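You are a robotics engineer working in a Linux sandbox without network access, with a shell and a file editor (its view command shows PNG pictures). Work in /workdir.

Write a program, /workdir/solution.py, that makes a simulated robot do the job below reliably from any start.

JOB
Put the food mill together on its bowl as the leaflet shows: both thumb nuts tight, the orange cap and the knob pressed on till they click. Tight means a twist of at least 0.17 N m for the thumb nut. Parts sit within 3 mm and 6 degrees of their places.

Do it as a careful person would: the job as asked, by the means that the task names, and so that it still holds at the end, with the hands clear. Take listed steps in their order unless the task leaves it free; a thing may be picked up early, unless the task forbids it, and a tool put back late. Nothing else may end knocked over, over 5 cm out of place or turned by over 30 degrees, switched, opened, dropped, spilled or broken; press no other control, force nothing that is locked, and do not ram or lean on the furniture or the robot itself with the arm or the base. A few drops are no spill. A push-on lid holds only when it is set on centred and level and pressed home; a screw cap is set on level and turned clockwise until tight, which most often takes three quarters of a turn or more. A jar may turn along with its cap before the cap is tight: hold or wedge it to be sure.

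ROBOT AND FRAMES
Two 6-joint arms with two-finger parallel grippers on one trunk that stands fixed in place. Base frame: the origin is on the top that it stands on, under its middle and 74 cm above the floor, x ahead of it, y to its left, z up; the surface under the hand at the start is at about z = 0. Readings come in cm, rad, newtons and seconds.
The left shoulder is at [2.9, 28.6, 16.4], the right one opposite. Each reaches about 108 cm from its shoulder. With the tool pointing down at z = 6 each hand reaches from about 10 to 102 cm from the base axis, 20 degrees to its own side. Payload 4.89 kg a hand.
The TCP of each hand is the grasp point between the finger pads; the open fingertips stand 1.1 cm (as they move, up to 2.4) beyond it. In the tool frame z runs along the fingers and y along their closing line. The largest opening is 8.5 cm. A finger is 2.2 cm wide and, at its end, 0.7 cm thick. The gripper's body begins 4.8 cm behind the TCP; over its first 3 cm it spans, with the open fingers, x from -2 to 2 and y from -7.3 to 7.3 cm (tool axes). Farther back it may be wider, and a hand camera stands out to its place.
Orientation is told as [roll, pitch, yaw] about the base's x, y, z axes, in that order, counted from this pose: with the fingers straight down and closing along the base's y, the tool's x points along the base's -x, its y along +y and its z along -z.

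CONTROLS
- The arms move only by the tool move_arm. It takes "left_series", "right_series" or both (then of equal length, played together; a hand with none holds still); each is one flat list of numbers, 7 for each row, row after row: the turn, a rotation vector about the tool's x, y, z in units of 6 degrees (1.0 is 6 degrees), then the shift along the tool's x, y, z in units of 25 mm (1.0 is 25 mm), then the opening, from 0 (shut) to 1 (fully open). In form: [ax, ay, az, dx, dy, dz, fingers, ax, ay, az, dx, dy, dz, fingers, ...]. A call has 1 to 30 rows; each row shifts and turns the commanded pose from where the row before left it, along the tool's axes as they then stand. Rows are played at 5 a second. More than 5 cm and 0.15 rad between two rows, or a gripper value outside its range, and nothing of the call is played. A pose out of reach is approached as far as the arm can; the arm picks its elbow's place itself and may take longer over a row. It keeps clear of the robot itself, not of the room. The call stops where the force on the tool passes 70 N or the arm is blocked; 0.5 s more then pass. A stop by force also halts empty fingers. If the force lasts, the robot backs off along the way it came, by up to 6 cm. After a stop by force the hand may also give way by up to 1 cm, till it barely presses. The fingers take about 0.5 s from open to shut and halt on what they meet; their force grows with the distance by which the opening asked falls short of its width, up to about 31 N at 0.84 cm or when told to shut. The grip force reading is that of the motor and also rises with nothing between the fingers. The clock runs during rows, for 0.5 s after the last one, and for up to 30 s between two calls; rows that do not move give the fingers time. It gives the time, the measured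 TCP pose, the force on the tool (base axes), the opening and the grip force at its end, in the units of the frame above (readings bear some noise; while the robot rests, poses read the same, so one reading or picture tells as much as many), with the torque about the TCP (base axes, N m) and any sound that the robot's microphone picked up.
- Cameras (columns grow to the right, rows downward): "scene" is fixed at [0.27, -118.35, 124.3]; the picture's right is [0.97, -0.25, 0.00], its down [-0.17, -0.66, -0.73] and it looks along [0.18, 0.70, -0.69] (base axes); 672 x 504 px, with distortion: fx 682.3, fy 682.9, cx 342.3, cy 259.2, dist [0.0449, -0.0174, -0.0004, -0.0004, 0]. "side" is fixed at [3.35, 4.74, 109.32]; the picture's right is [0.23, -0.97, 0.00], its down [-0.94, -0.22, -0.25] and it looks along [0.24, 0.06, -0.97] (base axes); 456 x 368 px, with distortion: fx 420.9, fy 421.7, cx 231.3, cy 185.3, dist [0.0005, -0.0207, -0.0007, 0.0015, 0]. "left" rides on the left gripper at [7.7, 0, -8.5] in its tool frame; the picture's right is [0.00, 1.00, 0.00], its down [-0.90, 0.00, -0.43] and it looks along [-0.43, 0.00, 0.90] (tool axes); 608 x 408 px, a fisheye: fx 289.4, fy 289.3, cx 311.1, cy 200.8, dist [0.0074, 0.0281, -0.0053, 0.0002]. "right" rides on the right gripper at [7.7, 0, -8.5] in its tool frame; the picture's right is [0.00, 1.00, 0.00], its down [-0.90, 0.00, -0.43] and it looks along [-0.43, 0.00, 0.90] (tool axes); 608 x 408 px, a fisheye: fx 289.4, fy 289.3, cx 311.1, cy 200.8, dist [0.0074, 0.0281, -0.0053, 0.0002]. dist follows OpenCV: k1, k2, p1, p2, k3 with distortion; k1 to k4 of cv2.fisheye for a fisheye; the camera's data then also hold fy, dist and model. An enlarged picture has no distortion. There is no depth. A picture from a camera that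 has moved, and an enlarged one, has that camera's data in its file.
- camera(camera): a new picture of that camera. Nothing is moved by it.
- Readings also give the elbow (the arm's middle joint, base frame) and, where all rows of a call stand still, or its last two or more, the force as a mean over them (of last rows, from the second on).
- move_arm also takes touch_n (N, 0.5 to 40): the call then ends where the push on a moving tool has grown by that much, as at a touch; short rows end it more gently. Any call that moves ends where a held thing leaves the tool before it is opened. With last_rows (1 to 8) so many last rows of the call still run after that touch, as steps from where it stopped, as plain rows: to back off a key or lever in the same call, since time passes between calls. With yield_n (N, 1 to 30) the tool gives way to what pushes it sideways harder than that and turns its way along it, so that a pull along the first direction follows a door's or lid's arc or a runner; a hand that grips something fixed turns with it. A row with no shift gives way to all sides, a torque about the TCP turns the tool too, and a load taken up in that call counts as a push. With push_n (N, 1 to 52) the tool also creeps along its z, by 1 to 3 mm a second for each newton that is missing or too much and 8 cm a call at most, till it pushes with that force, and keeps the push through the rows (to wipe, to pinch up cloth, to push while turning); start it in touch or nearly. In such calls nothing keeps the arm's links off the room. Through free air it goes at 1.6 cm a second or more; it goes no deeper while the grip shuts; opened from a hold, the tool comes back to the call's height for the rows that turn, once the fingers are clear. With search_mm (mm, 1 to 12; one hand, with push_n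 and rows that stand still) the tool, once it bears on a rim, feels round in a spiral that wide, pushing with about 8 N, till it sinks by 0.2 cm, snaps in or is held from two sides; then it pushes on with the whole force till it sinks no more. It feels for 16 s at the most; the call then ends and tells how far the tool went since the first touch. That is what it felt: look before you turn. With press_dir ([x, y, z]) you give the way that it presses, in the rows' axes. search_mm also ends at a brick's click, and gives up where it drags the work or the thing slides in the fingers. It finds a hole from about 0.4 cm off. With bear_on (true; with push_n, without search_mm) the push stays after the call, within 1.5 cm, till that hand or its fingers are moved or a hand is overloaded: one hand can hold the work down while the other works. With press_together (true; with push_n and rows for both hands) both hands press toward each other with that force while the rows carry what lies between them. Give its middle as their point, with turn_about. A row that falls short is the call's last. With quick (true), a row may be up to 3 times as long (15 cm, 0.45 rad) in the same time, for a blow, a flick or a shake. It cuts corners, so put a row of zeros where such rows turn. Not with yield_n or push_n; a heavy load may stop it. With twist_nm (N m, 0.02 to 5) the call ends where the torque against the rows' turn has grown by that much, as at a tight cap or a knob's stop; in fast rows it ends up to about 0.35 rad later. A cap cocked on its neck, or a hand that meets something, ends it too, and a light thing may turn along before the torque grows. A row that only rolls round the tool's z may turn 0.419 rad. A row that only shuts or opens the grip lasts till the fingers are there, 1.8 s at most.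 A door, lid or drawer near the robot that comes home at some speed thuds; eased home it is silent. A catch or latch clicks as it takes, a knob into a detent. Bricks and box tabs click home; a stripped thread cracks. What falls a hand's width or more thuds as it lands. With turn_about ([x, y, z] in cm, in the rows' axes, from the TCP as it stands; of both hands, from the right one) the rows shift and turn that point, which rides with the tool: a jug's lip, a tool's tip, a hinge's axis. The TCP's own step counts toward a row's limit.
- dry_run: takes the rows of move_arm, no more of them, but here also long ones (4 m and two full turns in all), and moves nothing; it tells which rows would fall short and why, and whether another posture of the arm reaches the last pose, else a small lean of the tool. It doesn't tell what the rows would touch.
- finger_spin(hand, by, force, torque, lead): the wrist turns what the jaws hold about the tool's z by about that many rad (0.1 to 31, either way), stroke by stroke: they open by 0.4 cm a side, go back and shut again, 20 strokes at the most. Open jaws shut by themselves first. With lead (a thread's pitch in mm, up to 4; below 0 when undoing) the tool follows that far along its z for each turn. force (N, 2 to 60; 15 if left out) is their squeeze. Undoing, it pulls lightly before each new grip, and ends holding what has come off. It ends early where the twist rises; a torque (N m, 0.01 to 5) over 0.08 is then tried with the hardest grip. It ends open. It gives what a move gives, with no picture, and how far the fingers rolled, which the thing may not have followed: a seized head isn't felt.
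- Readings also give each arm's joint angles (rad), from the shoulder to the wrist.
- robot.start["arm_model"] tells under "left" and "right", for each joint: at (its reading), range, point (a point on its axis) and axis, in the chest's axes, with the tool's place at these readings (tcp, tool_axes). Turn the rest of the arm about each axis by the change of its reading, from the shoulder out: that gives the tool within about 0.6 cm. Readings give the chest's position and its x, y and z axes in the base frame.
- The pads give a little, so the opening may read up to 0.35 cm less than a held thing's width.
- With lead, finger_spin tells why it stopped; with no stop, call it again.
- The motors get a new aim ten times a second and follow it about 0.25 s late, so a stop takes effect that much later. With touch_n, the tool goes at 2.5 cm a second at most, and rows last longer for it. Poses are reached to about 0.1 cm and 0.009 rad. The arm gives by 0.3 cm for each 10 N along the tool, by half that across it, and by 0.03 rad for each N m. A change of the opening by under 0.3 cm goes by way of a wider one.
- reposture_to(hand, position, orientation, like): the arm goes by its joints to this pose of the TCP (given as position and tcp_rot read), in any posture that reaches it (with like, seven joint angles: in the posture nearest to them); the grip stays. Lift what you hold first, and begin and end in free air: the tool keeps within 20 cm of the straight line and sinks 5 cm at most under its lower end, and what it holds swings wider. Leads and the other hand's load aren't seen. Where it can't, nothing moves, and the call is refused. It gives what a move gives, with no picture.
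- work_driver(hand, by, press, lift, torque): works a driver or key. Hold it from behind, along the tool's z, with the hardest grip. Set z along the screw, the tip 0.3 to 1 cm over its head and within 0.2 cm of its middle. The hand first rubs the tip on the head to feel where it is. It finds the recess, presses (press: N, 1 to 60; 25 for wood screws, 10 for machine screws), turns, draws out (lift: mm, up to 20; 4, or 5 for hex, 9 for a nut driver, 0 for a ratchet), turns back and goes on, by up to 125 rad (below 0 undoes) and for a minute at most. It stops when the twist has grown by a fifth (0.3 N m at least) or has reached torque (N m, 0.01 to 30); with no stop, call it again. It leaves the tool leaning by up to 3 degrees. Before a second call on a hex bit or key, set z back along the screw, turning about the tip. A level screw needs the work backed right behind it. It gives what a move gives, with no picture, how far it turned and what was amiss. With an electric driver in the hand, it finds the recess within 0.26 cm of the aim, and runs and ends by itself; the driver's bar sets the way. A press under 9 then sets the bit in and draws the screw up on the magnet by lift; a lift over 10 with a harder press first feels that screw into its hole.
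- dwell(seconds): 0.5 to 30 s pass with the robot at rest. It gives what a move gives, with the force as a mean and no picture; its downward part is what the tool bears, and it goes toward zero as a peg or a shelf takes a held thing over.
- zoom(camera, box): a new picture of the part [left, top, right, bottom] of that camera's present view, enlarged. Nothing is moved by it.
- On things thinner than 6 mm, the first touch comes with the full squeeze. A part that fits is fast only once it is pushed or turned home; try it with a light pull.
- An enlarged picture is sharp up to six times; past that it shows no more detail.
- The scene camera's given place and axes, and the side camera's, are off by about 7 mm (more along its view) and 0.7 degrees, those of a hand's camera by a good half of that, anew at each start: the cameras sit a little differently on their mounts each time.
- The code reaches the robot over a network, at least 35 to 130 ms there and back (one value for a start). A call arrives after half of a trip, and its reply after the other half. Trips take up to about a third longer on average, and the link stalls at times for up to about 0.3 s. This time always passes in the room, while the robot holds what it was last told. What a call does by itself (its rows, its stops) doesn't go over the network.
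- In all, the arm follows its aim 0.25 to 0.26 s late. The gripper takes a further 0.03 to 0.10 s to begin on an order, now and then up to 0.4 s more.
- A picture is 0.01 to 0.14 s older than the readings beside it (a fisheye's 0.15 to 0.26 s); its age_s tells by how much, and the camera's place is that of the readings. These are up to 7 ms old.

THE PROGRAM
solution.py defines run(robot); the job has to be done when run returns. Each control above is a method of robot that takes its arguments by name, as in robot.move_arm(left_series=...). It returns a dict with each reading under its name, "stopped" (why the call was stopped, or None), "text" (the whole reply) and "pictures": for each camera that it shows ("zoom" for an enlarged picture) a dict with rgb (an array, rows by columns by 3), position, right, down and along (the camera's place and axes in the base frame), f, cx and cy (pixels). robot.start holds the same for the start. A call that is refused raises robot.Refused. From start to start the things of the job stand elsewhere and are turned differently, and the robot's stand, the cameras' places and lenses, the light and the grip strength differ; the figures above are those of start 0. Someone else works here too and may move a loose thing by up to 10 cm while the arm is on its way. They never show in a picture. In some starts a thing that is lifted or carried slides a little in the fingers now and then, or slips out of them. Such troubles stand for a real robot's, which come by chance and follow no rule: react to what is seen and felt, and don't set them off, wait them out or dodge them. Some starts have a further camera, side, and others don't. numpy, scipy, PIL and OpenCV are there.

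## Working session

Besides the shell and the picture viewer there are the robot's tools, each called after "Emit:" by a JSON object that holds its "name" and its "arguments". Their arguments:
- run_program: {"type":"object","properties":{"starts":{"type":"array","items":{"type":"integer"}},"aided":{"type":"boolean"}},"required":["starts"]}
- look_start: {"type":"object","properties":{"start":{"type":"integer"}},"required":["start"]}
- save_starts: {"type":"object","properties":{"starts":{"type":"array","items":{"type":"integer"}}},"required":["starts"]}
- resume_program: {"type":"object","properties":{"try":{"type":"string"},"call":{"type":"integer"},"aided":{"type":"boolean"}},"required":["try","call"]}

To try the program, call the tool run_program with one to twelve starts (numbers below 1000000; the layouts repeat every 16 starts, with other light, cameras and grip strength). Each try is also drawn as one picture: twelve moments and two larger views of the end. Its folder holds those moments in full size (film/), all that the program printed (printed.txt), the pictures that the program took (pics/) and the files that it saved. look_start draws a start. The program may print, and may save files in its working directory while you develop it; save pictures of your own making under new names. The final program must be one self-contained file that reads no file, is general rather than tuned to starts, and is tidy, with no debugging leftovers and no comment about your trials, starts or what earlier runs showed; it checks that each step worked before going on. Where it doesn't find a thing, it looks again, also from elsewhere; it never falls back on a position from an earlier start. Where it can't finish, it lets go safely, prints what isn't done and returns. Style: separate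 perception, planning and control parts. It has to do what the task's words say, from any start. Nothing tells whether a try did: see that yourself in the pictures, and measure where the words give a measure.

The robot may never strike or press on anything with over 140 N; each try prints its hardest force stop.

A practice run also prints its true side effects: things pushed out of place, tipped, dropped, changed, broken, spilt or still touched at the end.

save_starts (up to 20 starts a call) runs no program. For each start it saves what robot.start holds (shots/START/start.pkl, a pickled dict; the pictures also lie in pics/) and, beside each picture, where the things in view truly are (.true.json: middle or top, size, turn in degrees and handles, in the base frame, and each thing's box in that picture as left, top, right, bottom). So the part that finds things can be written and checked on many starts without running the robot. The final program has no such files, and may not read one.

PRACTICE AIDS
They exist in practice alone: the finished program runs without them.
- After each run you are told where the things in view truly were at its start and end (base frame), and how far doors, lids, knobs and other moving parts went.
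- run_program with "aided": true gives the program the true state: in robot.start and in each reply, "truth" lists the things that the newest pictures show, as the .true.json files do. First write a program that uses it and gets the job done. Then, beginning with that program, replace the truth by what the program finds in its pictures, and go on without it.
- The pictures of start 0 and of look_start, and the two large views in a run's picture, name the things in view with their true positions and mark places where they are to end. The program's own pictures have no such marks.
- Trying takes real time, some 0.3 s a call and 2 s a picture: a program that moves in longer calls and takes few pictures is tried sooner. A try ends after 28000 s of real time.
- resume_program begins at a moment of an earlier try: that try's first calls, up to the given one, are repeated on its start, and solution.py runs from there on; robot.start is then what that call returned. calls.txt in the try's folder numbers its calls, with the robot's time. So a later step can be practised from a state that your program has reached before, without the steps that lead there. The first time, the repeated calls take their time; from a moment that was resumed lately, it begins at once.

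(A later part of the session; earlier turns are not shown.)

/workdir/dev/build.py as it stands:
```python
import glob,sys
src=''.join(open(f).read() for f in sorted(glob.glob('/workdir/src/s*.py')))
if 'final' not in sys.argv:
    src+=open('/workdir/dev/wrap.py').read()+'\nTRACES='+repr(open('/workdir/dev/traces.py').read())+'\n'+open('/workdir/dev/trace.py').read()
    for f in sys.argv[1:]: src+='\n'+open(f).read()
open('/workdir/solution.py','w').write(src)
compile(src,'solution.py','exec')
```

```bash
cd /workdir; python3 dev/build.py final; for d in runs/039_*; do echo "== $d"; grep "HEARD\|LEVER\|PULL\|PRINT\|press_on\|put_on(knob\|put_on(cap\|check(" $d/trace.txt | tail -22 | cut -c1-170; done
```

```text
== runs/039_start48
#99 t159 check(left,hopper) -> None d[0.000 0.000 0.000] r[0.00 0.00 147.48]
#134 t213 check(left,sieve disc) -> None d[0.022 0.016 0.079] r[0.51 -2.64 135.19]
#171 t265 check(right,paddle) -> None d[-0.008 -0.006 -0.090] r[-0.33 2.86 -135.33]
#208 t319 check(right,sleeve) -> None d[-0.041 -0.092 0.102] r[0.09 -0.03 -75.06]
#258 t387 check(right,bridge bar) -> None d[0.009 -0.004 0.028] r[0.23 0.84 179.82]
#309 t614 check(right,thumb nut) -> None d[0.038 0.023 -0.014] r[0.95 0.07 3.23]
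#379 t868 check(right,thumb nut) -> None d[0.045 0.029 -0.037] r[-0.19 -0.30 3.49]
#424 t930 check(right,crank) -> None d[-0.027 -0.093 -0.025] r[-0.97 2.80 0.83]
#453 t970 > press_on(right,orange cap)
#462 t982 HEARD snap
#463 t983 press_on(right,orange cap) -> None 
#471 t990 check(right,orange cap) -> None d[-0.068 0.001 0.048] r[2.85 -2.12 -75.92]
#471 t990 > put_on(knob)
#498 t1023 HEARD snap
#498 t1023 PULL 1
#510 t1035 check(right,knob) -> None d[0.051 -0.002 0.162] r[1.02 -0.76 -107.50]
#510 t1035 put_on(knob) -> None 
#524 t1042 check(right,thumb nut,thumb nut,orange cap,knob) -> None d[0.034 -0.001 -0.063] r[0.97 -0.06 3.88] | d[0.015 -0.027 -0.036] r[1.02 -0.33 3.99] | d[-0.026 0.039
#525 t1047 PRINT The mill is assembled.
#525 t1047 PRINT calls 526 pics 145 cpu 54 wall 2042 MB 351
== runs/039_start49
#97 t145 check(left,hopper) -> None d[0.000 0.000 0.000] r[0.00 0.00 159.95]
#133 t194 check(left,sieve disc) -> None d[0.099 -0.034 0.017] r[1.54 -0.92 149.88]
#170 t251 check(right,paddle) -> None d[-0.008 0.022 -0.038] r[-1.53 0.95 -150.17]
#207 t299 check(right,sleeve) -> None d[-0.006 0.035 0.039] r[0.02 0.11 -104.53]
#261 t369 check(right,bridge bar) -> None d[-0.006 0.024 -0.061] r[-0.31 -0.78 -179.85]
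#310 t576 check(right,thumb nut) -> None d[0.011 -0.001 -0.043] r[1.19 0.14 4.59]
#378 t814 check(right,thumb nut) -> None d[0.004 0.025 -0.045] r[1.37 -0.35 9.85]
#423 t874 check(right,crank) -> None d[-0.027 0.009 -0.006] r[-0.07 2.51 -0.70]
#451 t910 HEARD snap
#460 t918 check(right,orange cap) -> None d[-0.006 0.034 0.147] r[-3.26 -0.88 150.95]
#460 t918 > put_on(knob)
#486 t959 HEARD snap
#486 t959 PULL 1
#498 t972 check(right,knob) -> None d[0.043 -0.000 0.088] r[-0.43 -1.15 -134.04]
#498 t972 put_on(knob) -> None 
#512 t979 check(right,thumb nut,thumb nut,orange cap,knob) -> None d[-0.009 0.047 -0.035] r[1.62 1.15 4.53] | d[-0.001 0.008 -0.046] r[0.18 -0.27 10.42] | d[-0.008 0.074 
#513 t983 PRINT The mill is assembled.
#513 t983 PRINT calls 514 pics 144 cpu 35 wall 2032 MB 351
== runs/039_start51
#212 t323 check(right,sleeve) -> None d[-0.150 -0.129 0.073] r[0.02 0.09 -105.27]
#262 t393 check(right,bridge bar) -> None d[-0.021 -0.079 0.032] r[-0.08 -0.76 -179.77]
#311 t605 check(right,thumb nut) -> None d[-0.026 -0.010 -0.015] r[0.54 0.94 -6.27]
#359 t824 check(right,thumb nut) -> None d[-0.009 -0.015 -0.010] r[0.62 -0.46 10.53]
#406 t896 check(right,crank) -> None d[-0.045 0.002 0.066] r[1.13 3.21 0.37]
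#434 t937 > press_on(right,orange cap)
#442 t949 HEARD snap
#443 t951 press_on(right,orange cap) -> None 
#451 t958 check(right,orange cap) -> None d[-0.128 -0.045 -0.040] r[2.90 -3.06 -90.45]
#451 t958 > put_on(knob)
#477 t994 HEARD snap
#479 t997 LEVER
#492 t1016 HEARD pop
#500 t1023 check(right,knob) -> None d[-0.029 0.000 0.005] r[-2.04 -1.28 -135.11]
#500 t1023 put_on(knob) -> None 
#508 t1030 > press_on(right,orange cap)
#515 t1041 HEARD snap
#516 t1042 press_on(right,orange cap) -> None 
#524 t1050 check(right,orange cap) -> None d[0.022 0.076 -0.010] r[0.48 -2.51 -90.23]
#538 t1058 check(right,thumb nut,thumb nut,orange cap,knob) -> None d[0.066 0.030 -0.019] r[0.61 -2.51 -5.98] | d[0.035 -0.036 -0.002] r[0.39 -1.71 12.34] | d[0.062 0.065
#539 t1062 PRINT The mill is assembled.
#539 t1062 PRINT calls 540 pics 149 cpu 37 wall 2170 MB 351
== runs/039_start54
#164 t260 check(left,sieve disc) -> None d[0.012 -0.027 -0.005] r[0.56 -0.22 179.95]
#201 t315 check(right,paddle) -> None d[-0.059 0.028 0.020] r[0.36 -0.24 179.96]
#208 t328 PRINT sleeve: the sleeve is no longer where it was
#277 t423 check(right,sleeve) -> None d[0.041 0.052 -0.012] r[0.29 -0.06 -164.63]
#327 t496 check(right,bridge bar) -> None d[-0.027 0.004 0.013] r[-0.04 0.59 179.70]
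#395 t745 check(right,thumb nut) -> None d[0.007 -0.011 -0.033] r[1.65 0.17 -10.90]
#444 t959 check(right,thumb nut) -> None d[-0.043 -0.064 -0.062] r[-0.34 0.85 -0.18]
#489 t1024 check(right,crank) -> None d[-0.014 -0.045 -0.073] r[1.08 2.24 0.08]
#519 t1068 > press_on(right,orange cap)
#525 t1076 HEARD snap
#526 t1078 press_on(right,orange cap) -> None 
#534 t1085 check(right,orange cap) -> None d[-0.043 0.078 0.164] r[-0.10 -2.38 -34.44]
#534 t1085 > put_on(knob)
#562 t1128 > press_on(right,knob)
#568 t1137 HEARD snap
#569 t1139 press_on(right,knob) -> None 
#569 t1139 LEVER
#589 t1163 check(right,knob) -> None d[0.053 0.002 0.029] r[-2.96 -1.18 -92.33]
#589 t1163 put_on(knob) -> None 
#603 t1170 check(right,thumb nut,thumb nut,orange cap,knob) -> None d[0.041 -0.085 -0.100] r[1.00 0.63 -11.85] | d[-0.017 0.000 -0.078] r[0.66 0.40 -0.54] | d[-0.007 0.25
#604 t1175 PRINT The mill is assembled.
#604 t1175 PRINT calls 605 pics 169 cpu 55 wall 2277 MB 351
== runs/039_start55
#96 t144 check(left,hopper) -> None d[0.000 0.000 0.000] r[0.00 0.00 179.75]
#131 t191 check(left,sieve disc) -> None d[0.049 0.055 0.185] r[-1.55 -3.48 150.20]
#170 t247 check(right,paddle) -> None d[0.048 -0.098 -0.208] r[1.65 3.48 -149.84]
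#207 t296 check(right,sleeve) -> None d[-0.067 0.071 0.008] r[0.04 0.25 -135.29]
#257 t360 check(right,bridge bar) -> None d[-0.035 0.012 -0.040] r[0.18 0.35 179.77]
#305 t569 check(right,thumb nut) -> None d[0.022 -0.034 -0.037] r[0.11 -0.32 -6.14]
#353 t778 check(right,thumb nut) -> None d[0.007 -0.030 -0.071] r[0.63 -1.69 10.65]
#403 t850 check(right,crank) -> None d[-0.114 -0.011 0.006] r[1.03 2.08 -0.46]
#432 t886 > press_on(right,orange cap)
#438 t895 HEARD snap
#439 t896 press_on(right,orange cap) -> None 
#447 t904 check(right,orange cap) -> None d[-0.124 -0.016 0.089] r[3.49 -1.36 -164.85]
#447 t904 > put_on(knob)
#473 t937 HEARD snap
#473 t937 PULL 2
#485 t949 check(right,knob) -> None d[0.232 0.002 -0.006] r[-1.54 -3.31 -177.64]
#485 t949 put_on(knob) -> None 
#499 t956 check(right,thumb nut,thumb nut,orange cap,knob) -> None d[0.020 0.021 -0.051] r[1.86 0.60 -5.78] | d[0.008 -0.026 -0.092] r[0.90 -0.50 12.85] | d[0.143 0.029 0
#500 t960 PRINT The mill is assembled.
#500 t960 PRINT calls 501 pics 141 cpu 34 wall 2019 MB 351
== runs/039_start56
#97 t169 check(left,hopper) -> None d[0.000 0.000 0.000] r[0.00 0.00 0.09]
#132 t215 check(left,sieve disc) -> None d[0.055 -0.032 -0.020] r[-0.67 0.24 -44.93]
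#171 t278 check(right,paddle) -> None d[-0.155 0.165 0.096] r[0.63 -0.13 45.24]
#207 t328 check(right,sleeve) -> None d[-0.087 -0.106 -0.030] r[0.07 -0.50 -0.28]
#259 t401 check(left,bridge bar) -> None d[0.019 -0.078 -0.044] r[-0.15 -1.34 179.82]
#309 t620 check(left,thumb nut) -> None d[0.013 -0.015 -0.095] r[-0.56 1.70 -9.79]
#384 t890 check(left,thumb nut) -> None d[0.028 0.093 -0.046] r[-0.82 0.91 -9.14]
#430 t954 check(left,crank) -> None d[0.037 -0.026 -0.132] r[0.46 3.23 -0.73]
#460 t997 > press_on(right,orange cap)
#466 t1005 HEARD snap
#467 t1007 press_on(right,orange cap) -> None 
#475 t1014 check(right,orange cap) -> None d[-0.127 0.032 0.159] r[-0.71 -3.13 15.31]
#475 t1014 > put_on(knob)
#504 t1059 PULL 2
#518 t1080 > press_on(left,knob)
#524 t1088 HEARD snap
#525 t1090 press_on(left,knob) -> None 
#533 t1096 check(left,knob) -> None d[-0.025 -0.001 0.035] r[0.03 0.30 59.51]
#533 t1096 put_on(knob) -> None 
#547 t1104 check(left,thumb nut,thumb nut,orange cap,knob) -> None d[-0.018 0.024 -0.043] r[0.17 1.81 -11.95] | d[0.037 0.013 -0.039] r[-0.10 -0.09 -9.17] | d[-0.171 0.08
#548 t1107 PRINT The mill is assembled.
#548 t1107 PRINT calls 549 pics 144 cpu 54 wall 2211 MB 351
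```

```bash
cd /workdir; for s in 48 55 56 54; do echo == $s; awk '/> put_on\(knob\)/{f=1} f' runs/039_start$s/trace.txt | cut -c1-200 | head -32; done
```

```text
== 48
#471 t990 > put_on(knob)
#475 t995 refit(small tray,.) -> ([37.75 -17.96 -0.03] lean(0.0 0.1) yaw -90.1 0.57) small tray was [38.02 -18.27 -0.03] lean(0.0 0.1) yaw -90.1 err[0.02 -0.27 -0.08] dyaw -0.1 tilt 0.0
#475 t995 follow_trays(right,knob) -> None  90.5 err[-0.05 -0.11 0.26] dyaw 0.5 tilt 0.0 |  -90.1 err[-0.25 0.05 -0.08] dyaw -0.1 tilt 0.0
#478 t999 locate(right,knob) -> . knob [26.97 -2.19 -0.01] lean(0.0 0.0) yaw 0.0 err[0.07 0.01 -0.06] dyaw -0.0 tilt 0.0 sc0.84
#478 t999 > pick(right,knob,[-0.19 -0.19 2.90] lean(10.5 10.5) yaw -135.0,.)
#488 t1011 watch_load(right) -> True w2.41 held [26.94 -2.23 3.00] lean(-0.2 0.2) yaw 0.2 err[0.03 0.07 -0.05] dyaw 0.0 tilt 0.0
#488 t1011 pick(right,knob,[-0.19 -0.19 2.90] lean(10.5 10.5) yaw -135.0,.) -> None w2.41 held [26.94 -2.23 3.00] lean(-0.2 0.2) yaw 0.2 err[0.03 0.07 -0.05] dyaw 0.0 tilt 0.0
#491 t1016 watch_load(right) -> True w2.41 held [23.76 11.21 18.78] lean(0.2 -0.3) yaw 42.8 err[0.06 -0.00 -0.07] dyaw 0.0 tilt 0.0
#493 t1017 refit(hopper,.,0.05) -> ([27.68 8.88 5.20] lean(-0.0 0.0) yaw 148.0 0.76) hopper was [27.66 8.94 5.20] lean(0.0 0.0) yaw 147.8 err[0.01 -0.04 -0.04] dyaw -0.2 tilt 0.0
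#493 t1017 glance(right,(0 0 6)) -> True hopper [27.68 8.88 5.20] lean(0.0 0.0) yaw 148.0 err[0.02 -0.09 -0.04] dyaw 0.0 tilt 0.0 sc0.71
#494 t1017 line_up(right,[23.73 11.36 13.87] lean(0.0 -0.0) yaw 42.8) -> [23.71 11.34 13.87] lean(0.0 0.0) yaw 43.0 w2.41 held [23.76 11.21 18.78] lean(0.2 -0.3) yaw 42.8 err[0.06 -0.00 -0.07] dyaw 0.
#498 t1023 HEARD snap
#498 t1023 feel_down(2.40) -> True z17.01 F[0.2 0.1 3.2] [23.67 11.32 14.07] lean(-0.0 -0.2) yaw 42.7 snap
#498 t1023 insert(right,[23.71 11.34 13.87] lean(0.0 0.0) yaw 43.0) -> None w2.41 held [23.67 11.32 14.07] lean(-0.0 -0.2) yaw 42.7 err[-0.03 0.02 0.02] dyaw 0.0 tilt 0.0
#498 t1023 PULL 1
#500 t1026 feel_down(0.60) -> False z17.30 F[ 0.1 -0.7 -3.1] [23.72 11.30 14.36] lean(0.1 -0.2) yaw 42.7 snap
#510 t1035 follow_crank(.) -> None crank [27.74 8.98 12.78] lean(-3.1 0.6) yaw 150.2 err[0.07 0.04 -0.01] dyaw 0.2 tilt 3.0 sc0.69
#510 t1035 inspect(right,knob) -> . knob [23.62 11.30 14.03] lean(-2.2 0.0) yaw 42.8 err[-0.04 0.01 -0.02] dyaw -0.0 tilt 3.0 sc0.68 | hopper [27.66 8.93 5.20] lean(0.0 0.0) yaw 148.0 err[0.09 -0.03 -
#510 t1035 check(right,knob) -> None d[0.051 -0.002 0.162] r[1.02 -0.76 -107.50]
#510 t1035 put_on(knob) -> None 
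#524 t1042 follow_crank(.) -> None crank [27.73 8.99 12.78] lean(-3.1 0.6) yaw 150.1 err[0.06 0.05 -0.01] dyaw 0.1 tilt 3.0 sc0.69
#524 t1042 inspect(right,thumb nut,thumb nut,orange cap,knob) -> . thumb nut [21.08 13.03 12.74] lean(0.5 0.8) yaw 152.0 err[-0.01 0.04 -0.06] dyaw 8.0 tilt 0.0 sc0.76 | orange cap [27.65 8.96 14.27] 
#524 t1042 check(right,thumb nut,thumb nut,orange cap,knob) -> None d[0.034 -0.001 -0.063] r[0.97 -0.06 3.88] | d[0.015 -0.027 -0.036] r[1.02 -0.33 3.99] | d[-0.026 0.039 0.057] r[2.31 -1.09 -77.28] |
#524 t1042 > free_hands()
#525 t1047 free_hands() -> None 
#525 t1047 PRINT The mill is assembled.
#525 t1047 PRINT calls 526 pics 145 cpu 54 wall 2042 MB 351
== 55
#447 t904 > put_on(knob)
#450 t908 follow_trays(right,knob) -> None  95.2 err[-0.15 0.04 0.04] dyaw 0.2 tilt 0.0 |  -90.1 err[-0.20 0.03 -0.09] dyaw -0.1 tilt 0.0
#453 t912 locate(right,knob) -> . knob [40.12 -4.16 -0.04] lean(0.0 0.0) yaw -0.0 err[0.02 0.04 -0.09] dyaw 0.0 tilt 0.0 sc0.87
#453 t912 > pick(right,knob,[-0.00 -0.00 2.94] lean(0.0 0.0) yaw -135.0,.)
#463 t924 watch_load(right) -> True w2.39 held [40.14 -3.95 2.96] lean(-0.2 0.0) yaw -0.0 err[0.03 -0.05 0.01] dyaw 0.0 tilt 0.0
#463 t924 pick(right,knob,[-0.00 -0.00 2.94] lean(0.0 0.0) yaw -135.0,.) -> None w2.39 held [40.14 -3.95 2.96] lean(-0.2 0.0) yaw -0.0 err[0.03 -0.05 0.01] dyaw 0.0 tilt 0.0
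#466 t930 watch_load(right) -> True w2.39 held [22.98 3.58 18.66] lean(-0.1 0.2) yaw 1.7 err[-0.02 -0.01 0.01] dyaw -0.0 tilt 0.0
#468 t931 refit(hopper,.,0.05) -> ([27.44 4.14 5.20] lean(0.0 0.0) yaw -178.6 0.76) hopper was [27.45 4.13 5.20] lean(0.0 0.0) yaw -178.5 err[-0.05 -0.02 -0.04] dyaw 0.5 tilt 0.0
#468 t931 glance(right,(0 0 6)) -> True hopper [27.44 4.14 5.20] lean(0.0 0.0) yaw -178.6 err[-0.04 -0.00 -0.04] dyaw 0.4 tilt 0.0 sc0.72
#469 t931 line_up(right,[22.84 3.88 13.96] lean(0.0 0.0) yaw 1.5) -> [22.88 3.95 13.96] lean(0.0 0.0) yaw 1.4 w2.39 held [22.98 3.58 18.66] lean(-0.1 0.2) yaw 1.7 err[-0.02 -0.01 0.01] dyaw -0.0 tilt 
#473 t937 HEARD snap
#473 t937 feel_down(2.40) -> True z17.23 F[-0.7 -0.5  2.4] [22.91 4.13 14.07] lean(-0.3 0.3) yaw 1.6 snap
#473 t937 insert(right,[22.88 3.95 13.96] lean(0.0 0.0) yaw 1.4) -> None w2.39 held [22.91 4.13 14.07] lean(-0.3 0.3) yaw 1.6 err[0.01 0.04 0.02] dyaw 0.0 tilt 0.0
#473 t937 PULL 2
#475 t940 feel_down(0.60) -> False z17.59 F[-0.1  0.6 -1.1] [22.83 4.05 14.43] lean(-0.0 0.2) yaw 1.7 snap
#485 t949 follow_crank(.) -> None crank [27.56 4.00 12.81] lean(-2.2 1.0) yaw 179.1 err[0.21 0.06 0.04] dyaw 0.1 tilt 3.0 sc0.70
#485 t949 inspect(right,knob) -> . knob [22.68 4.10 13.94] lean(-3.2 -1.1) yaw 1.4 err[-0.01 -0.03 -0.01] dyaw -0.0 tilt 3.0 sc0.78 | hopper [27.43 4.14 5.20] lean(0.0 0.0) yaw -178.9 err[-0.04 -0.00 
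#485 t949 check(right,knob) -> None d[0.232 0.002 -0.006] r[-1.54 -3.31 -177.64]
#485 t949 put_on(knob) -> None 
#499 t956 follow_crank(.) -> None crank [27.56 4.00 12.81] lean(-2.2 1.0) yaw 179.3 err[0.21 0.05 0.04] dyaw 0.3 tilt 3.0 sc0.70
#499 t956 inspect(right,thumb nut,thumb nut,orange cap,knob) -> . thumb nut [19.72 3.96 12.75] lean(-0.5 1.9) yaw 175.3 err[0.01 -0.01 -0.05] dyaw 7.3 tilt 0.0 sc0.81 | orange cap [27.36 4.00 14.35] l
#499 t956 check(right,thumb nut,thumb nut,orange cap,knob) -> None d[0.020 0.021 -0.051] r[1.86 0.60 -5.78] | d[0.008 -0.026 -0.092] r[0.90 -0.50 12.85] | d[0.143 0.029 0.123] r[2.19 -0.85 -163.25] | 
#499 t956 > free_hands()
#500 t960 free_hands() -> None 
#500 t960 PRINT The mill is assembled.
#500 t960 PRINT calls 501 pics 141 cpu 34 wall 2019 MB 351
== 56
#475 t1014 > put_on(knob)
#479 t1025 follow_trays(left,knob) -> None  86.9 err[-0.21 -0.07 -0.04] dyaw -0.1 tilt 0.0 |  -89.6 err[0.00 0.01 -0.05] dyaw 0.4 tilt 0.0
#482 t1028 locate(left,knob) -> . knob [41.39 14.47 -0.04] lean(0.0 0.0) yaw 0.0 err[-0.01 -0.03 -0.09] dyaw -0.0 tilt 0.0 sc0.69
#482 t1028 > pick(left,knob,[0.00 0.52 2.80] lean(-0.0 -28.6) yaw 90.0,.)
#492 t1040 watch_load(left) -> True w2.38 held [41.35 14.49 3.02] lean(0.2 -0.2) yaw -0.1 err[0.05 -0.01 -0.03] dyaw 0.0 tilt 0.0
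#492 t1040 pick(left,knob,[0.00 0.52 2.80] lean(-0.0 -28.6) yaw 90.0,.) -> None w2.38 held [41.35 14.49 3.02] lean(0.2 -0.2) yaw -0.1 err[0.05 -0.01 -0.03] dyaw 0.0 tilt 0.0
#496 t1052 watch_load(left) -> True w2.38 held [33.19 14.06 18.70] lean(0.2 0.3) yaw 62.1 err[-0.00 -0.04 -0.05] dyaw 0.0 tilt 0.0
#498 t1053 refit(hopper,.,0.05) -> ([28.47 13.73 5.20] lean(-0.0 -0.0) yaw 1.8 0.66) hopper was [28.47 13.75 5.20] lean(0.0 0.0) yaw 2.1 err[0.00 -0.01 -0.04] dyaw 0.1 tilt 0.0
#498 t1053 glance(left,(0 0 6)) -> True hopper [28.47 13.73 5.20] lean(0.0 0.0) yaw 1.8 err[-0.02 -0.03 -0.04] dyaw -0.2 tilt 0.0 sc0.69
#499 t1053 line_up(left,[33.19 13.92 13.83] lean(0.0 0.0) yaw 62.1) -> [33.24 13.83 13.84] lean(0.0 0.0) yaw 61.8 w2.38 held [33.19 14.06 18.70] lean(0.2 0.3) yaw 62.1 err[-0.00 -0.04 -0.05] dyaw 0.0 
#504 t1059 feel_down(2.40) -> True z16.74 F[-0.6  0.7  1.5] [33.31 13.87 13.93] lean(0.1 -0.3) yaw 61.8 
#504 t1059 insert(left,[33.24 13.83 13.84] lean(0.0 0.0) yaw 61.8) -> None w2.38 held [33.31 13.87 13.93] lean(0.1 -0.3) yaw 61.8 err[0.02 -0.04 -0.02] dyaw 0.0 tilt 0.0
#504 t1059 PULL 2
#505 t1061 press(3) -> None z16.69 F[1.8 0.5 2.3] 
#506 t1062 press(5) -> None z16.63 F[ 0.9 -1.3  3.6] 
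#507 t1063 press(8) -> None z16.60 F[0.1 0.3 7. ] 
#508 t1065 press(12) -> None z16.59 F[ 2.2  1.1 12.4] 
#509 t1066 press(16) -> None z16.52 F[ 3.8 -1.2 15. ] 
#511 t1069 feel_down(0.60) -> True z16.66 F[ 0.9 -0.5  1.2] [33.29 13.90 13.85] lean(-0.0 -0.2) yaw 61.9 
#512 t1070 press(3) -> None z16.63 F[0.8 0.6 3.1] 
#513 t1072 press(5) -> None z16.58 F[ 0.7 -0.1  3.9] 
#514 t1073 press(8) -> None z16.57 F[0.6 0.5 7.4] 
#515 t1074 press(12) -> None z16.56 F[ 0.3  0.2 10.3] 
#516 t1076 press(16) -> None z16.54 F[ 0.1 -0.1 15.1] 
#518 t1080 > press_on(left,knob)
#524 t1088 HEARD snap
#524 t1088 feel_down(1.20) -> True z19.62 F[1.3 1.2 2.1]  snap
#525 t1090 press_on(left,knob) -> None 
#533 t1096 follow_crank(.) -> None crank [28.45 13.76 12.76] lean(3.2 -0.4) yaw 2.8 err[0.02 -0.03 -0.04] dyaw 1.8 tilt 4.0 sc0.69
#533 t1096 inspect(left,knob) -> . knob [33.09 13.98 13.87] lean(3.5 -0.2) yaw 62.3 err[-0.01 -0.03 -0.08] dyaw -0.0 tilt 4.0 sc0.78 | hopper [28.40 13.74 5.20] lean(0.0 0.0) yaw 2.2 err[-0.06 -0.02 -
#533 t1096 check(left,knob) -> None d[-0.025 -0.001 0.035] r[0.03 0.30 59.51]
#533 t1096 put_on(knob) -> None 
== 54
#534 t1085 > put_on(knob)
#537 t1092 follow_trays(right,knob) -> None  89.5 err[0.03 -0.11 0.11] dyaw -0.5 tilt 0.0 |  -89.6 err[-0.02 -0.23 -0.08] dyaw 0.4 tilt 0.0
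#540 t1096 locate(right,knob) -> . knob [30.91 -40.36 0.04] lean(0.0 0.0) yaw -0.0 err[0.01 -0.06 -0.01] dyaw -0.0 tilt 0.0 sc0.84
#540 t1096 > pick(right,knob,[0.23 -0.13 2.90] lean(-12.8 7.4) yaw 150.0,.)
#550 t1111 watch_load(right) -> True w2.46 held [30.89 -40.36 3.05] lean(0.1 0.1) yaw 0.1 err[-0.00 -0.06 0.00] dyaw -0.0 tilt 0.0
#550 t1111 pick(right,knob,[0.23 -0.13 2.90] lean(-12.8 7.4) yaw 150.0,.) -> None w2.46 held [30.89 -40.36 3.05] lean(0.1 0.1) yaw 0.1 err[-0.00 -0.06 0.00] dyaw -0.0 tilt 0.0
#553 t1118 watch_load(right) -> True w2.46 held [33.55 6.65 18.91] lean(-0.1 -0.1) yaw 68.2 err[0.05 0.05 0.06] dyaw -0.0 tilt 0.0
#555 t1120 refit(hopper,.,0.05) -> ([37.89 5.31 5.20] lean(0.0 -0.0) yaw 158.3 0.79) hopper was [37.91 5.29 5.20] lean(0.0 0.0) yaw 158.6 err[0.07 0.02 -0.04] dyaw -0.4 tilt 0.0
#555 t1120 glance(right,(0 0 6)) -> True hopper [37.89 5.31 5.20] lean(0.0 0.0) yaw 158.3 err[0.07 0.02 -0.04] dyaw -0.7 tilt 0.0 sc0.71
#556 t1120 line_up(right,[33.45 6.74 13.90] lean(0.0 -0.0) yaw 68.6) -> [33.57 6.95 13.90] lean(0.0 0.0) yaw 68.3 w2.46 held [33.55 6.65 18.91] lean(-0.1 -0.1) yaw 68.2 err[0.05 0.05 0.06] dyaw -0.0 t
#560 t1126 feel_down(2.40) -> True z17.08 F[-0.5  1.2  0.9] [33.59 7.01 14.07] lean(-0.1 -0.1) yaw 68.2 
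#560 t1126 insert(right,[33.57 6.95 13.90] lean(0.0 0.0) yaw 68.3) -> None w2.46 held [33.59 7.01 14.07] lean(-0.1 -0.1) yaw 68.2 err[-0.01 0.01 0.02] dyaw -0.0 tilt 0.0
#562 t1128 > press_on(right,knob)
#568 t1137 HEARD snap
#568 t1137 feel_down(1.20) -> True z19.58 F[ 0.3 -0.1  1.4]  snap
#569 t1139 press_on(right,knob) -> None 
#569 t1139 LEVER
#574 t1145 feel_down(1.20) -> True z19.63 F[ 0.2 -0.1  1. ]  
#575 t1147 press(6) -> None z19.52 F[-3.6  1.6  6.9] 
#576 t1148 press(10) -> None z19.45 F[-3.9  1.4 11.8] 
#577 t1150 press(14) -> None z19.44 F[-3.7  0.7 14.8] 
#578 t1151 press(18) -> None z19.44 F[-4.8 -0.1 17.5] 
#579 t1152 press(22) -> None z19.42 F[-5.1 -0.3 22. ] 
#580 t1154 press(26) -> None z19.42 F[-6.   0.8 26.7] 
#589 t1163 follow_crank(.) -> None crank [38.15 5.43 12.76] lean(-1.9 1.8) yaw 160.9 err[0.13 0.03 -0.01] dyaw 2.9 tilt 4.0 sc0.64
#589 t1163 inspect(right,knob) -> . knob [33.71 7.00 13.93] lean(-3.8 -0.3) yaw 68.6 err[0.00 -0.01 -0.02] dyaw 0.0 tilt 4.0 sc0.77 | hopper [38.00 5.25 5.20] lean(0.0 0.0) yaw 158.6 err[0.06 -0.03 -0
#589 t1163 check(right,knob) -> None d[0.053 0.002 0.029] r[-2.96 -1.18 -92.33]
#589 t1163 put_on(knob) -> None 
#603 t1170 follow_crank(.) -> None crank [38.15 5.45 12.76] lean(-1.8 1.8) yaw 160.5 err[0.13 0.06 -0.01] dyaw 2.5 tilt 4.0 sc0.64
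#603 t1170 inspect(right,thumb nut,thumb nut,orange cap,knob) -> . thumb nut [30.81 8.13 12.70] lean(-0.1 1.2) yaw 147.0 err[0.01 0.05 -0.10] dyaw 7.0 tilt 0.0 sc0.80 | orange cap [38.02 5.26 14.35] l
#603 t1170 check(right,thumb nut,thumb nut,orange cap,knob) -> None d[0.041 -0.085 -0.100] r[1.00 0.63 -11.85] | d[-0.017 0.000 -0.078] r[0.66 0.40 -0.54] | d[-0.007 0.251 0.154] r[-1.30 -1.79 -31.93]
#603 t1170 > free_hands()
```

```bash
cd /workdir; cat runs/038_start89/printed.txt; grep -n -i "snap\|pop" runs/038_start89/calls.txt | cut -c1-250 | head; wc -l runs/038_start89/calls.txt; sed -n 480,530p runs/038_start89/calls.txt | cut -c1-160
```

```text
knob: it does not click
knob: it does not click
knob: it does not click
knob: it does not click
knob: it does not click
knob: it does not click
knob: it does not click
Stopped: gave up on the knob.
Not done: orange cap.
1000 runs/038_start89/calls.txt
480 1062.5 s zoom
481 1062.7 s zoom
482 1066.2 s move_arm
483 1071.5 s move_arm
484 1072.6 s dwell
485 1072.7 s zoom
486 1072.8 s zoom
487 1075.3 s move_arm
488 1076.5 s dwell
489 1076.5 s zoom
490 1078.7 s move_arm
491 1081.7 s move_arm
492 1082.8 s dwell
493 1082.9 s zoom
494 1084.8 s move_arm
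495 1085.8 s move_arm
496 1087.2 s move_arm
497 1088.6 s move_arm
498 1089.7 s dwell
499 1089.8 s zoom
500 1095.1 s move_arm
501 1096.2 s dwell
502 1096.3 s zoom
503 1097.4 s dwell
504 1097.5 s zoom
505 1097.7 s zoom
506 1098.7 s move_arm
507 1099.8 s move_arm
508 1100.8 s move_arm
509 1101.8 s move_arm
510 1103.8 s move_arm
511 1105.2 s move_arm
512 1106.2 s move_arm
513 1107.7 s move_arm
514 1108.9 s move_arm
515 1110.0 s move_arm
516 1111.0 s move_arm
517 1112.0 s move_arm
518 1114.4 s move_arm
519 1115.8 s move_arm
520 1117.2 s move_arm
521 1118.6 s move_arm
522 1120.2 s move_arm
523 1121.7 s move_arm
524 1122.8 s dwell
525 1122.9 s zoom
526 1123.0 s zoom
527 1126.5 s move_arm
528 1127.6 s dwell
529 1127.7 s zoom
530 1127.8 s zoom
```

```bash
cd /workdir; awk 'length>120' solution.py | wc -l; python3 -m pyflakes solution.py 2>&1 | head; cat src/s1_geom.py src/s1b_parts.py
```

```text
0
python3.13: No module named pyflakes
"""Assembles the food mill on its bowl, as the leaflet shows.

Lengths are in cm, angles in rad, and a pose is a 4 x 4 matrix in the base frame.
The file has five parts: geometry, perception, planning, control and the job.
"""
import copy
import itertools
import re
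from contextlib import suppress
from dataclasses import dataclass, replace
from functools import cached_property, partial

import cv2
import numpy as np
from scipy.sparse.csgraph import dijkstra
from scipy.spatial import cKDTree
from scipy.spatial.transform import Rotation


class Trouble(Exception):
    """A step did not work out."""


SETBACKS = (Trouble, ValueError, IndexError)  # the last two where a picture or a plan leaves nothing to work on


# =============================================================================
# Geometry: poses, meshes and the parts of the mill
# =============================================================================

UP = np.array([0.0, 0.0, 1.0])
RANDOM = np.random.default_rng(0)


def pose(position=(0, 0, 0), rotation=None):
    matrix = np.eye(4)
    matrix[:3, 3] = position
    if rotation is not None:
        matrix[:3, :3] = rotation
    return matrix


def shift(x=0.0, y=0.0, z=0.0):
    return pose((x, y, z))


def turn(x=0.0, y=0.0, z=0.0):
    """The pose that turns by the rotation vector (x, y, z)."""
    return pose(rotation=Rotation.from_rotvec([x, y, z]).as_matrix())


def inverse(frame):
    back = frame[:3, :3].T
    return pose(-back @ frame[:3, 3], back)


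def apply(frame, points):
    return (frame[:3, :3] @ np.reshape(points, (-1, 3)).T + frame[:3, 3:]).T.reshape(np.shape(points))


def turn_vector(frame):
    return Rotation.from_matrix(frame[:3, :3]).as_rotvec()


def unit(vectors):
    return vectors / np.maximum(np.linalg.norm(vectors, axis=-1, keepdims=True), 1e-12)


def wrap(angle, period=2 * np.pi):
    return (angle + period / 2) % period - period / 2


def yaw_of(frame):
    return np.arctan2(frame[1, 0], frame[0, 0])


def lean_of(frame):
    return np.arccos(np.clip(frame[2, 2], -1, 1))


def upright(position, yaw=0.0):
    return shift(*position) @ turn(z=yaw)


def swung(frame, pivot, angle):
    """The pose after a turn about the upright axis through the pivot."""
    return upright(pivot, angle) @ shift(*-pivot) @ frame


def steps_between(start, goal, stride, swing):
    """Poses on the straight way to the goal, at most so far apart and turned by so much."""
    step = inverse(start) @ goal
    move, spin = step[:3, 3], turn_vector(step)
    count = int(max(np.linalg.norm(move) / stride, np.linalg.norm(spin) / swing)) + 1
    return [start @ shift(*share * move) @ turn(*share * spin) for share in np.arange(1, count + 1) / count]


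def lathe(profile, sides=48, x=0.0, phase=0.0):
    """Vertex grid of an (r, z) profile, listed anticlockwise, spun about an upright axis."""
    angle = phase + 2 * np.pi * np.arange(sides) / sides
    r, z = np.array(profile, float).T[:, :, None]
    return np.stack([x + r * np.cos(angle), r * np.sin(angle), z + 0 * angle], -1)


def rod(radius, foot, top, tip=0.0, **placing):
    """Vertex grid of a cylinder whose upper end may taper."""
    end = [(radius, top - 1.5 * tip), (radius - tip, top)] if tip else [(radius, top)]
    return lathe([(0, foot), (radius, foot), *end, (0, top)], **placing)


def ring(radius, z, **placing):
    return lathe([(radius, z)], **placing)[0]


def tube(inner, outer, foot, top, **placing):
    return lathe([(inner, foot), (outer, foot), (outer, top), (inner, top), (inner, foot)], **placing)


def fluted(grid, flutes, depth):
    angle = np.arctan2(grid[..., 1:2], grid[..., :1])
    return grid * (1 - depth * np.sin(flutes * angle / 2) ** 2 * [1, 1, 0])


def block(xs, ys, zs):
    """Vertex grid of a box, given its three ranges."""
    grid = rod(np.sqrt(0.5), *zs, sides=4, phase=np.pi / 4)
    return grid * [np.ptp(xs), np.ptp(ys), 1] + [np.mean(xs), np.mean(ys), 0]


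def screw_blade(radii, span, heights, thickness, steps=24):
    """Vertex grid of a blade that winds round the z axis."""
    sections = []
    for angle, z in zip(np.linspace(*span, steps + 1), np.linspace(*heights, steps + 1)):
        corners = [(radii[0], z - thickness), (radii[0], z), (radii[1], z), (radii[1], z - thickness)]
        sections.append([(r * np.cos(angle), r * np.sin(angle), h) for r, h in corners])
    grid = np.array(sections)
    first, last = (np.broadcast_to(grid[i].mean(0), (1, 4, 3)) for i in (0, -1))
    return np.concatenate([first, grid, last])


class Mesh:
    """Solids given as vertex grids, with the edges that can show in a picture.

    Marks are the rims of holes in a flat top face, given as closed lines.
    """

    def __init__(self, *grids, marks=()):
        triangles, edges, normals, sharp = [], [], [], []
        for grid in grids:
            beside = np.roll(grid, -1, 1)
            a, b, c, d = grid[:-1], beside[:-1], beside[1:], grid[1:]
            face = unit(np.cross(c - a, d - b))
            triangles += [np.stack(t, -2).reshape(-1, 3, 3) for t in ((a, b, c), (a, c, d))]
            rings = len(face) if np.allclose(grid[0], grid[-1]) else len(face) - 1
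            for start, end, axis, count in ((b, c, 1, len(face)), (c, d, 0, rings)):
                other = np.roll(face, -1, axis)
                convex = (np.cross(face, other) * (end - start)).sum(-1) > 0
                edges.append(np.stack([start, end], -2)[:count])
                normals.append(np.stack([face, other], -2)[:count])
                sharp.append((convex & ((face * other).sum(-1) < 0.55))[:count].ravel())
        for line in marks:
            edges.append(np.stack([line, np.roll(line, -1, 0)], 1))
            normals.append(np.broadcast_to(UP, edges[-1].shape))
            sharp.append(np.ones(len(line), bool))
        self.triangles = np.concatenate(triangles)
        self.edges = np.concatenate([e.reshape(-1, 2, 3) for e in edges])
        self.normals = np.concatenate([n.reshape(-1, 2, 3) for n in normals])
        self.sharp = np.concatenate(sharp)
        self.low, self.high = self.edges.min((0, 1)), self.edges.max((0, 1))
        self.middle = (self.low + self.high) / 2
        self.radius = np.linalg.norm(self.edges - self.middle, axis=-1).max()

    @cached_property
    def cloud(self):
        """Points all over the surface, about 3 mm apart."""
        a, b, c = self.triangles.transpose(1, 0, 2)
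        counts = np.ceil(20 * np.linalg.norm(np.cross(b - a, c - a), axis=1)).astype(int)
        corners = np.repeat(self.triangles, counts, axis=0)
        shares = np.random.default_rng(0).dirichlet([0.6] * 3, len(corners))
        points = np.einsum("nk,nkj->nj", shares, corners)
        return points[np.unique(np.round(points / 0.3), axis=0, return_index=True)[1]]

    @cached_property
    def landmarks(self):
        """Eighty surface points, as far from each other as they can be."""
        chosen, apart = [], np.full(len(self.cloud), np.inf)
        for _ in range(80):
            chosen.append(self.cloud[np.argmax(apart)])
            apart = np.minimum(apart, np.linalg.norm(self.cloud - chosen[-1], axis=1))
        return np.array(chosen)

    def contour(self, eye, spacing):
        """Edge numbers and places along them of evenly spread outline and crease points."""
        facing = np.einsum("ekj,ej->ek", self.normals, eye - self.edges.mean(1)) > 0
        shown = np.flatnonzero((facing[:, 0] != facing[:, 1]) | (facing.all(1) & self.sharp))
        along = self.edges[shown, 1] - self.edges[shown, 0]
        length = np.linalg.norm(np.cross(along, unit(eye - self.edges[shown, 0])), axis=1)
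        ends = np.cumsum(length)
        stations = np.arange(spacing / 2, ends[-1], spacing)
        index = np.searchsorted(ends, stations)
        return shown[index], 1 - (ends[index] - stations) / length[index]


@dataclass(eq=False)
class Part:
    """A kind of thing on the bench. Its origin is at the foot of its axis."""

    name: str
    mesh: Mesh
    tints: tuple
    period: float = 0.0  # the turn about its axis that leaves it unchanged; 0 if it is round
    width: float = 0.0  # between the fingers
    grip_height: float = 0.0
    grip_depths: tuple = ()  # how far the fingertips may reach past that height, best first
    travel: float = 0.0  # from first meeting the mill to its seat
    other_rests: tuple = ()  # how it can lie after a fall
    underside: tuple = ()  # if it looks much the same upside down: the radius of a ring there, and its body's middle
    wobble: float = 0.01  # how far it may lean when it stands
    level: float = 0.2  # about how high above the bench it may stand

    @property
    def phases(self):
        """The turns about its axis that a fit has to start from, so that any flutes fall into step."""
        return (0, self.period / 2) if 0 < self.period < 1 else (0,)

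    @property
    def grip_length(self):
        """How much of it is between the fingers at the deepest grip from above."""
        return self.mesh.high[2] - self.grip_height + self.grip_depths[0]

    def spread(self, frame):
        """How uncertain this pose of it is before a fit: along x, y, z and about them."""
        if abs(frame[2, 2]) < 0.9:
            return np.array([0.5, 0.5, 0.3, 0.05, 0.05, 0.2])
        return np.array([0.5, 0.5, 0.3, self.wobble, self.wobble, 0.1 if self.period else 1e-4])


@dataclass(eq=False)
class Thing:
    """One thing on the bench, where it is believed to be and where it belongs."""

    part: Part
    host: object = None
    seat: np.ndarray = None  # its place in the host's frame
    guide: object = None  # what it has to be lined up with on the way there
    post: tuple = None  # where on the guide
    pose: np.ndarray = None
    score: float = 0.0  # how well that pose fitted the pictures, from 0 to 1
    fast: bool = False  # whether its thread has taken or it has clicked
    seated: bool = False  # whether it is done and checked

    @property
    def middle(self):
        return apply(self.pose, self.part.mesh.middle)

    @property
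    def triangles(self):
        return apply(self.pose, self.part.mesh.triangles)

    @property
    def fallen(self):
        return lean_of(self.pose) > 1

    @property
    def form(self):
        """The part as the fingers have to take it."""
        return CRANK_BY_ITS_ENDS if self.part is CRANK and self.fallen else self.part

    @property
    def raised(self):
        """Whether it is well above the bench."""
        return apply(self.pose, self.part.mesh.landmarks)[:, 2].min() > 3.5

    def sits(self, above=0.3):
        """Whether it is in its place on the host, or at most that far above it.

        Its post or the rim round it centres whatever is this close and this low.
        """
        miss = inverse(self.host.pose @ self.seat) @ self.pose
        slack = 1.8 if self.fast else 1.0  # what is fast cannot be far off, so a miss is more likely misread
        return (np.hypot(*miss[:2, 3]) < 0.55 and -0.35 * slack < miss[2, 3] < above
                and lean_of(miss) < (0.07 + 0.15 / self.part.mesh.radius) * slack)


def lying(height, angle=np.pi / 2):
    return shift(z=height) @ turn(y=angle)


def tray_mesh(length, width, *fittings):
    x, y = length / 2, width / 2
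    corners = np.array([[1, 1, 0], [-1, 1, 0], [-1, -1, 0], [1, -1, 0]])
    profile = [(-x, 0), (0, 0), (0, 1.2), (-0.5, 1.2), (-0.6, TRAY_FLOOR), (-y, TRAY_FLOOR)]
    return Mesh(np.array([corners * [max(x + r, 0), max(y + r, 0), 0] + z * UP for r, z in profile]), *fittings)


STUD, CRANK_ARM, TRAY_FLOOR = 7.7, 4.6, 0.4
HANDLE = np.array([0, -11.3, 5.25])
HEX = {"sides": 6, "phase": np.pi / 6}

BOWL = Part("bowl", Mesh(lathe(
    [(0, 0), (4.9, 0), (6.03, 3.4), (6.06, 7), (5.7, 6.95), (5.7, 3.4), (5.1, 0.44), (0, 0.44)])), ("cream",))
HOPPER = Part("hopper", Mesh(
    lathe([(4.4, 0), (5.12, 0), (5.42, 1.82), (6.33, 1.82), (6.33, 2.2), (5.45, 2.2), (6.58, 7),
           (6.34, 7), (5, 0.4), (4.4, 0.4), (4.4, 0)]),
    block((6.42, 8.98), (-1.2, 1.2), (6.38, 6.98)), block((-8.98, -6.42), (-1.2, 1.2), (6.38, 6.98)),
    rod(0.3, 6.9, 8.32, 0.1, sides=16, x=STUD), rod(0.3, 6.9, 8.32, 0.1, sides=16, x=-STUD),
    block((-1.07, 1.07), (-13.5, -6.2), (4.6, 5.9))),
    ("grey", "green"), 2 * np.pi, width=0.3, grip_height=7.0, grip_depths=(2.8,), travel=1.9)
SIEVE = Part("sieve disc", Mesh(rod(4.9, 0, 0.3), rod(0.6, 0.1, 2.5, 0.12, sides=24)),
             ("grey",), width=1.2, grip_height=1.7, grip_depths=(1.0, 0.5), travel=7.0, wobble=0.03)
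PADDLE = Part("paddle", Mesh(
    screw_blade((0.9, 4.6), np.radians([60, 300]), (0.33, 2.17), 0.2), rod(1.1, 0, 2.65, sides=24),
    rod(0.495, 1, 6.92, sides=16), rod(0.46, 6.8, 8.34, **HEX), rod(0.32, 8.2, 9.35, 0.1, sides=16)),
    ("green",), 2 * np.pi, width=1.0, grip_height=5.4, grip_depths=(1.5, 0.8), travel=6.5, wobble=0.05,
    other_rests=tuple(lying(4.75, 2.08) @ turn(z=a) for a in np.radians([-90, 90, 135, 180, 225])))
SLEEVE = Part("sleeve", Mesh(tube(0.54, 0.88, 0, 3.5, sides=32)),
              ("black",), width=1.76, grip_height=2.3, grip_depths=(1.0, 0.5, 0.0), travel=6.7,
              other_rests=(lying(0.88),))
BRIDGE = Part("bridge bar", Mesh(
    block((-9.1, 9.1), (-1.2, 1.2), (0, 0.6)),
    marks=[ring(0.53, 0.6), ring(0.38, 0.6, x=STUD), ring(0.38, 0.6, x=-STUD)]),
    ("grey",), np.pi, width=2.4, grip_height=0.3, grip_depths=(0.7, 0.1), travel=3.1, wobble=0.03, level=1.0)
NUT = Part("thumb nut", Mesh(fluted(tube(0.36, 1.24, 0.4, 1.6), 12, 0.08), tube(0.36, 0.8, 0, 0.42, sides=24)),
           ("green",), np.pi / 6, width=2.4, grip_height=1.1, grip_depths=(0.75, 0.45, 0.1), travel=0.8,
           other_rests=(lying(1.2), lying(1.6, np.pi)), underside=(0.8, 1.0))
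CRANK = Part("crank", Mesh(
    rod(1.1, 0, 1.43, sides=32), block((0.7, 5.7), (-0.78, 0.78), (0.72, 1.33)),
    rod(0.39, 1.2, 2.85, 0.1, sides=16, x=CRANK_ARM), marks=[ring(0.5, 1.43, **HEX)]),
    ("grey",), 2 * np.pi, width=2.2, grip_height=0.9, grip_depths=(0.65, 0.3), travel=2.5, wobble=0.12, level=0.5,
    other_rests=(*(lying(1.1, 0.056) @ turn(x=way * np.pi / 2) for way in (1, -1)),
                 lying(1.66, -0.253) @ turn(x=np.pi)))
CRANK_BY_ITS_ENDS = replace(CRANK, width=6.8, grip_height=0.8, grip_depths=(0.0,))
CAP = Part("orange cap", Mesh(lathe([(0, 0), (0.9, 0), (0.9, 1.35), (0.83, 1.53), (0.65, 1.6), (0, 1.6)], 32)),
           ("orange",), width=1.8, grip_height=1.1, grip_depths=(0.8, 0.45, 0.0), travel=1.0,
           other_rests=(lying(0.9),), underside=(0.45, 0.8))
KNOB = Part("knob", Mesh(lathe([(0, 0), (1.22, 0), (1.24, 2.8), (1.1, 3.05), (0.7, 3.22), (0, 3.3)], 32)),
            ("green",), width=2.45, grip_height=1.9, grip_depths=(1.3, 0.5, 0.1), travel=1.5,
            other_rests=(lying(1.23),))
LARGE_TRAY = Part("large tray", tray_mesh(30, 22), ("blue",), np.pi, level=0.0)
SMALL_TRAY = Part("small tray", tray_mesh(
    25, 22, block((7.25, 7.8), (0.4, 2.7), (0.4, 1.0)),
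    *(block((x - 0.4, x + 0.4), (-4.8, -1.2), (0.4, 1.3)) for x in (-4.5, 4.5)),
    *(rod(radius, 0.4, top, 0.1, sides=12) + [x, y, 0]
      for x, y, radius, top in ((-5.5, 4.5, 0.5, 2.3), (2.5, 7, 0.45, 2.0), (3, 1.5, 0.3, 1.4)))),
    ("blue",), 2 * np.pi, level=0.0)
TRAYS = (LARGE_TRAY, SMALL_TRAY)
FASTENERS = (NUT, CAP, KNOB)


def mill_things():
    """The bowl and the parts that go on it, in the leaflet's order."""
    bowl = Thing(BOWL)
    hopper = Thing(HOPPER, bowl, shift(z=5.2), bowl, (0, 0, 7))
    sieve = Thing(SIEVE, hopper, shift(z=0.4), hopper, (0, 0, 0.4))
    paddle = Thing(PADDLE, sieve, shift(z=0.3), sieve, (0, 0, 2))
    sleeve = Thing(SLEEVE, paddle, shift(z=2.65), paddle, (0, 0, 8))
    bridge = Thing(BRIDGE, hopper, shift(z=7.0), paddle, (0, 0, 8))
    nuts = [Thing(NUT, hopper, shift(x, 0, 7.6), hopper, (x, 0, 8)) for x in (STUD, -STUD)]
    crank = Thing(CRANK, paddle, shift(z=6.92), paddle, (0, 0, 8))
    cap = Thing(CAP, crank, shift(z=1.43), paddle, (0, 0, 9))
    knob = Thing(KNOB, crank, shift(CRANK_ARM, 0, 1.33), crank, (CRANK_ARM, 0, 2.4))
    return [bowl, hopper, sieve, paddle, sleeve, bridge, *nuts, crank, cap, knob]
```

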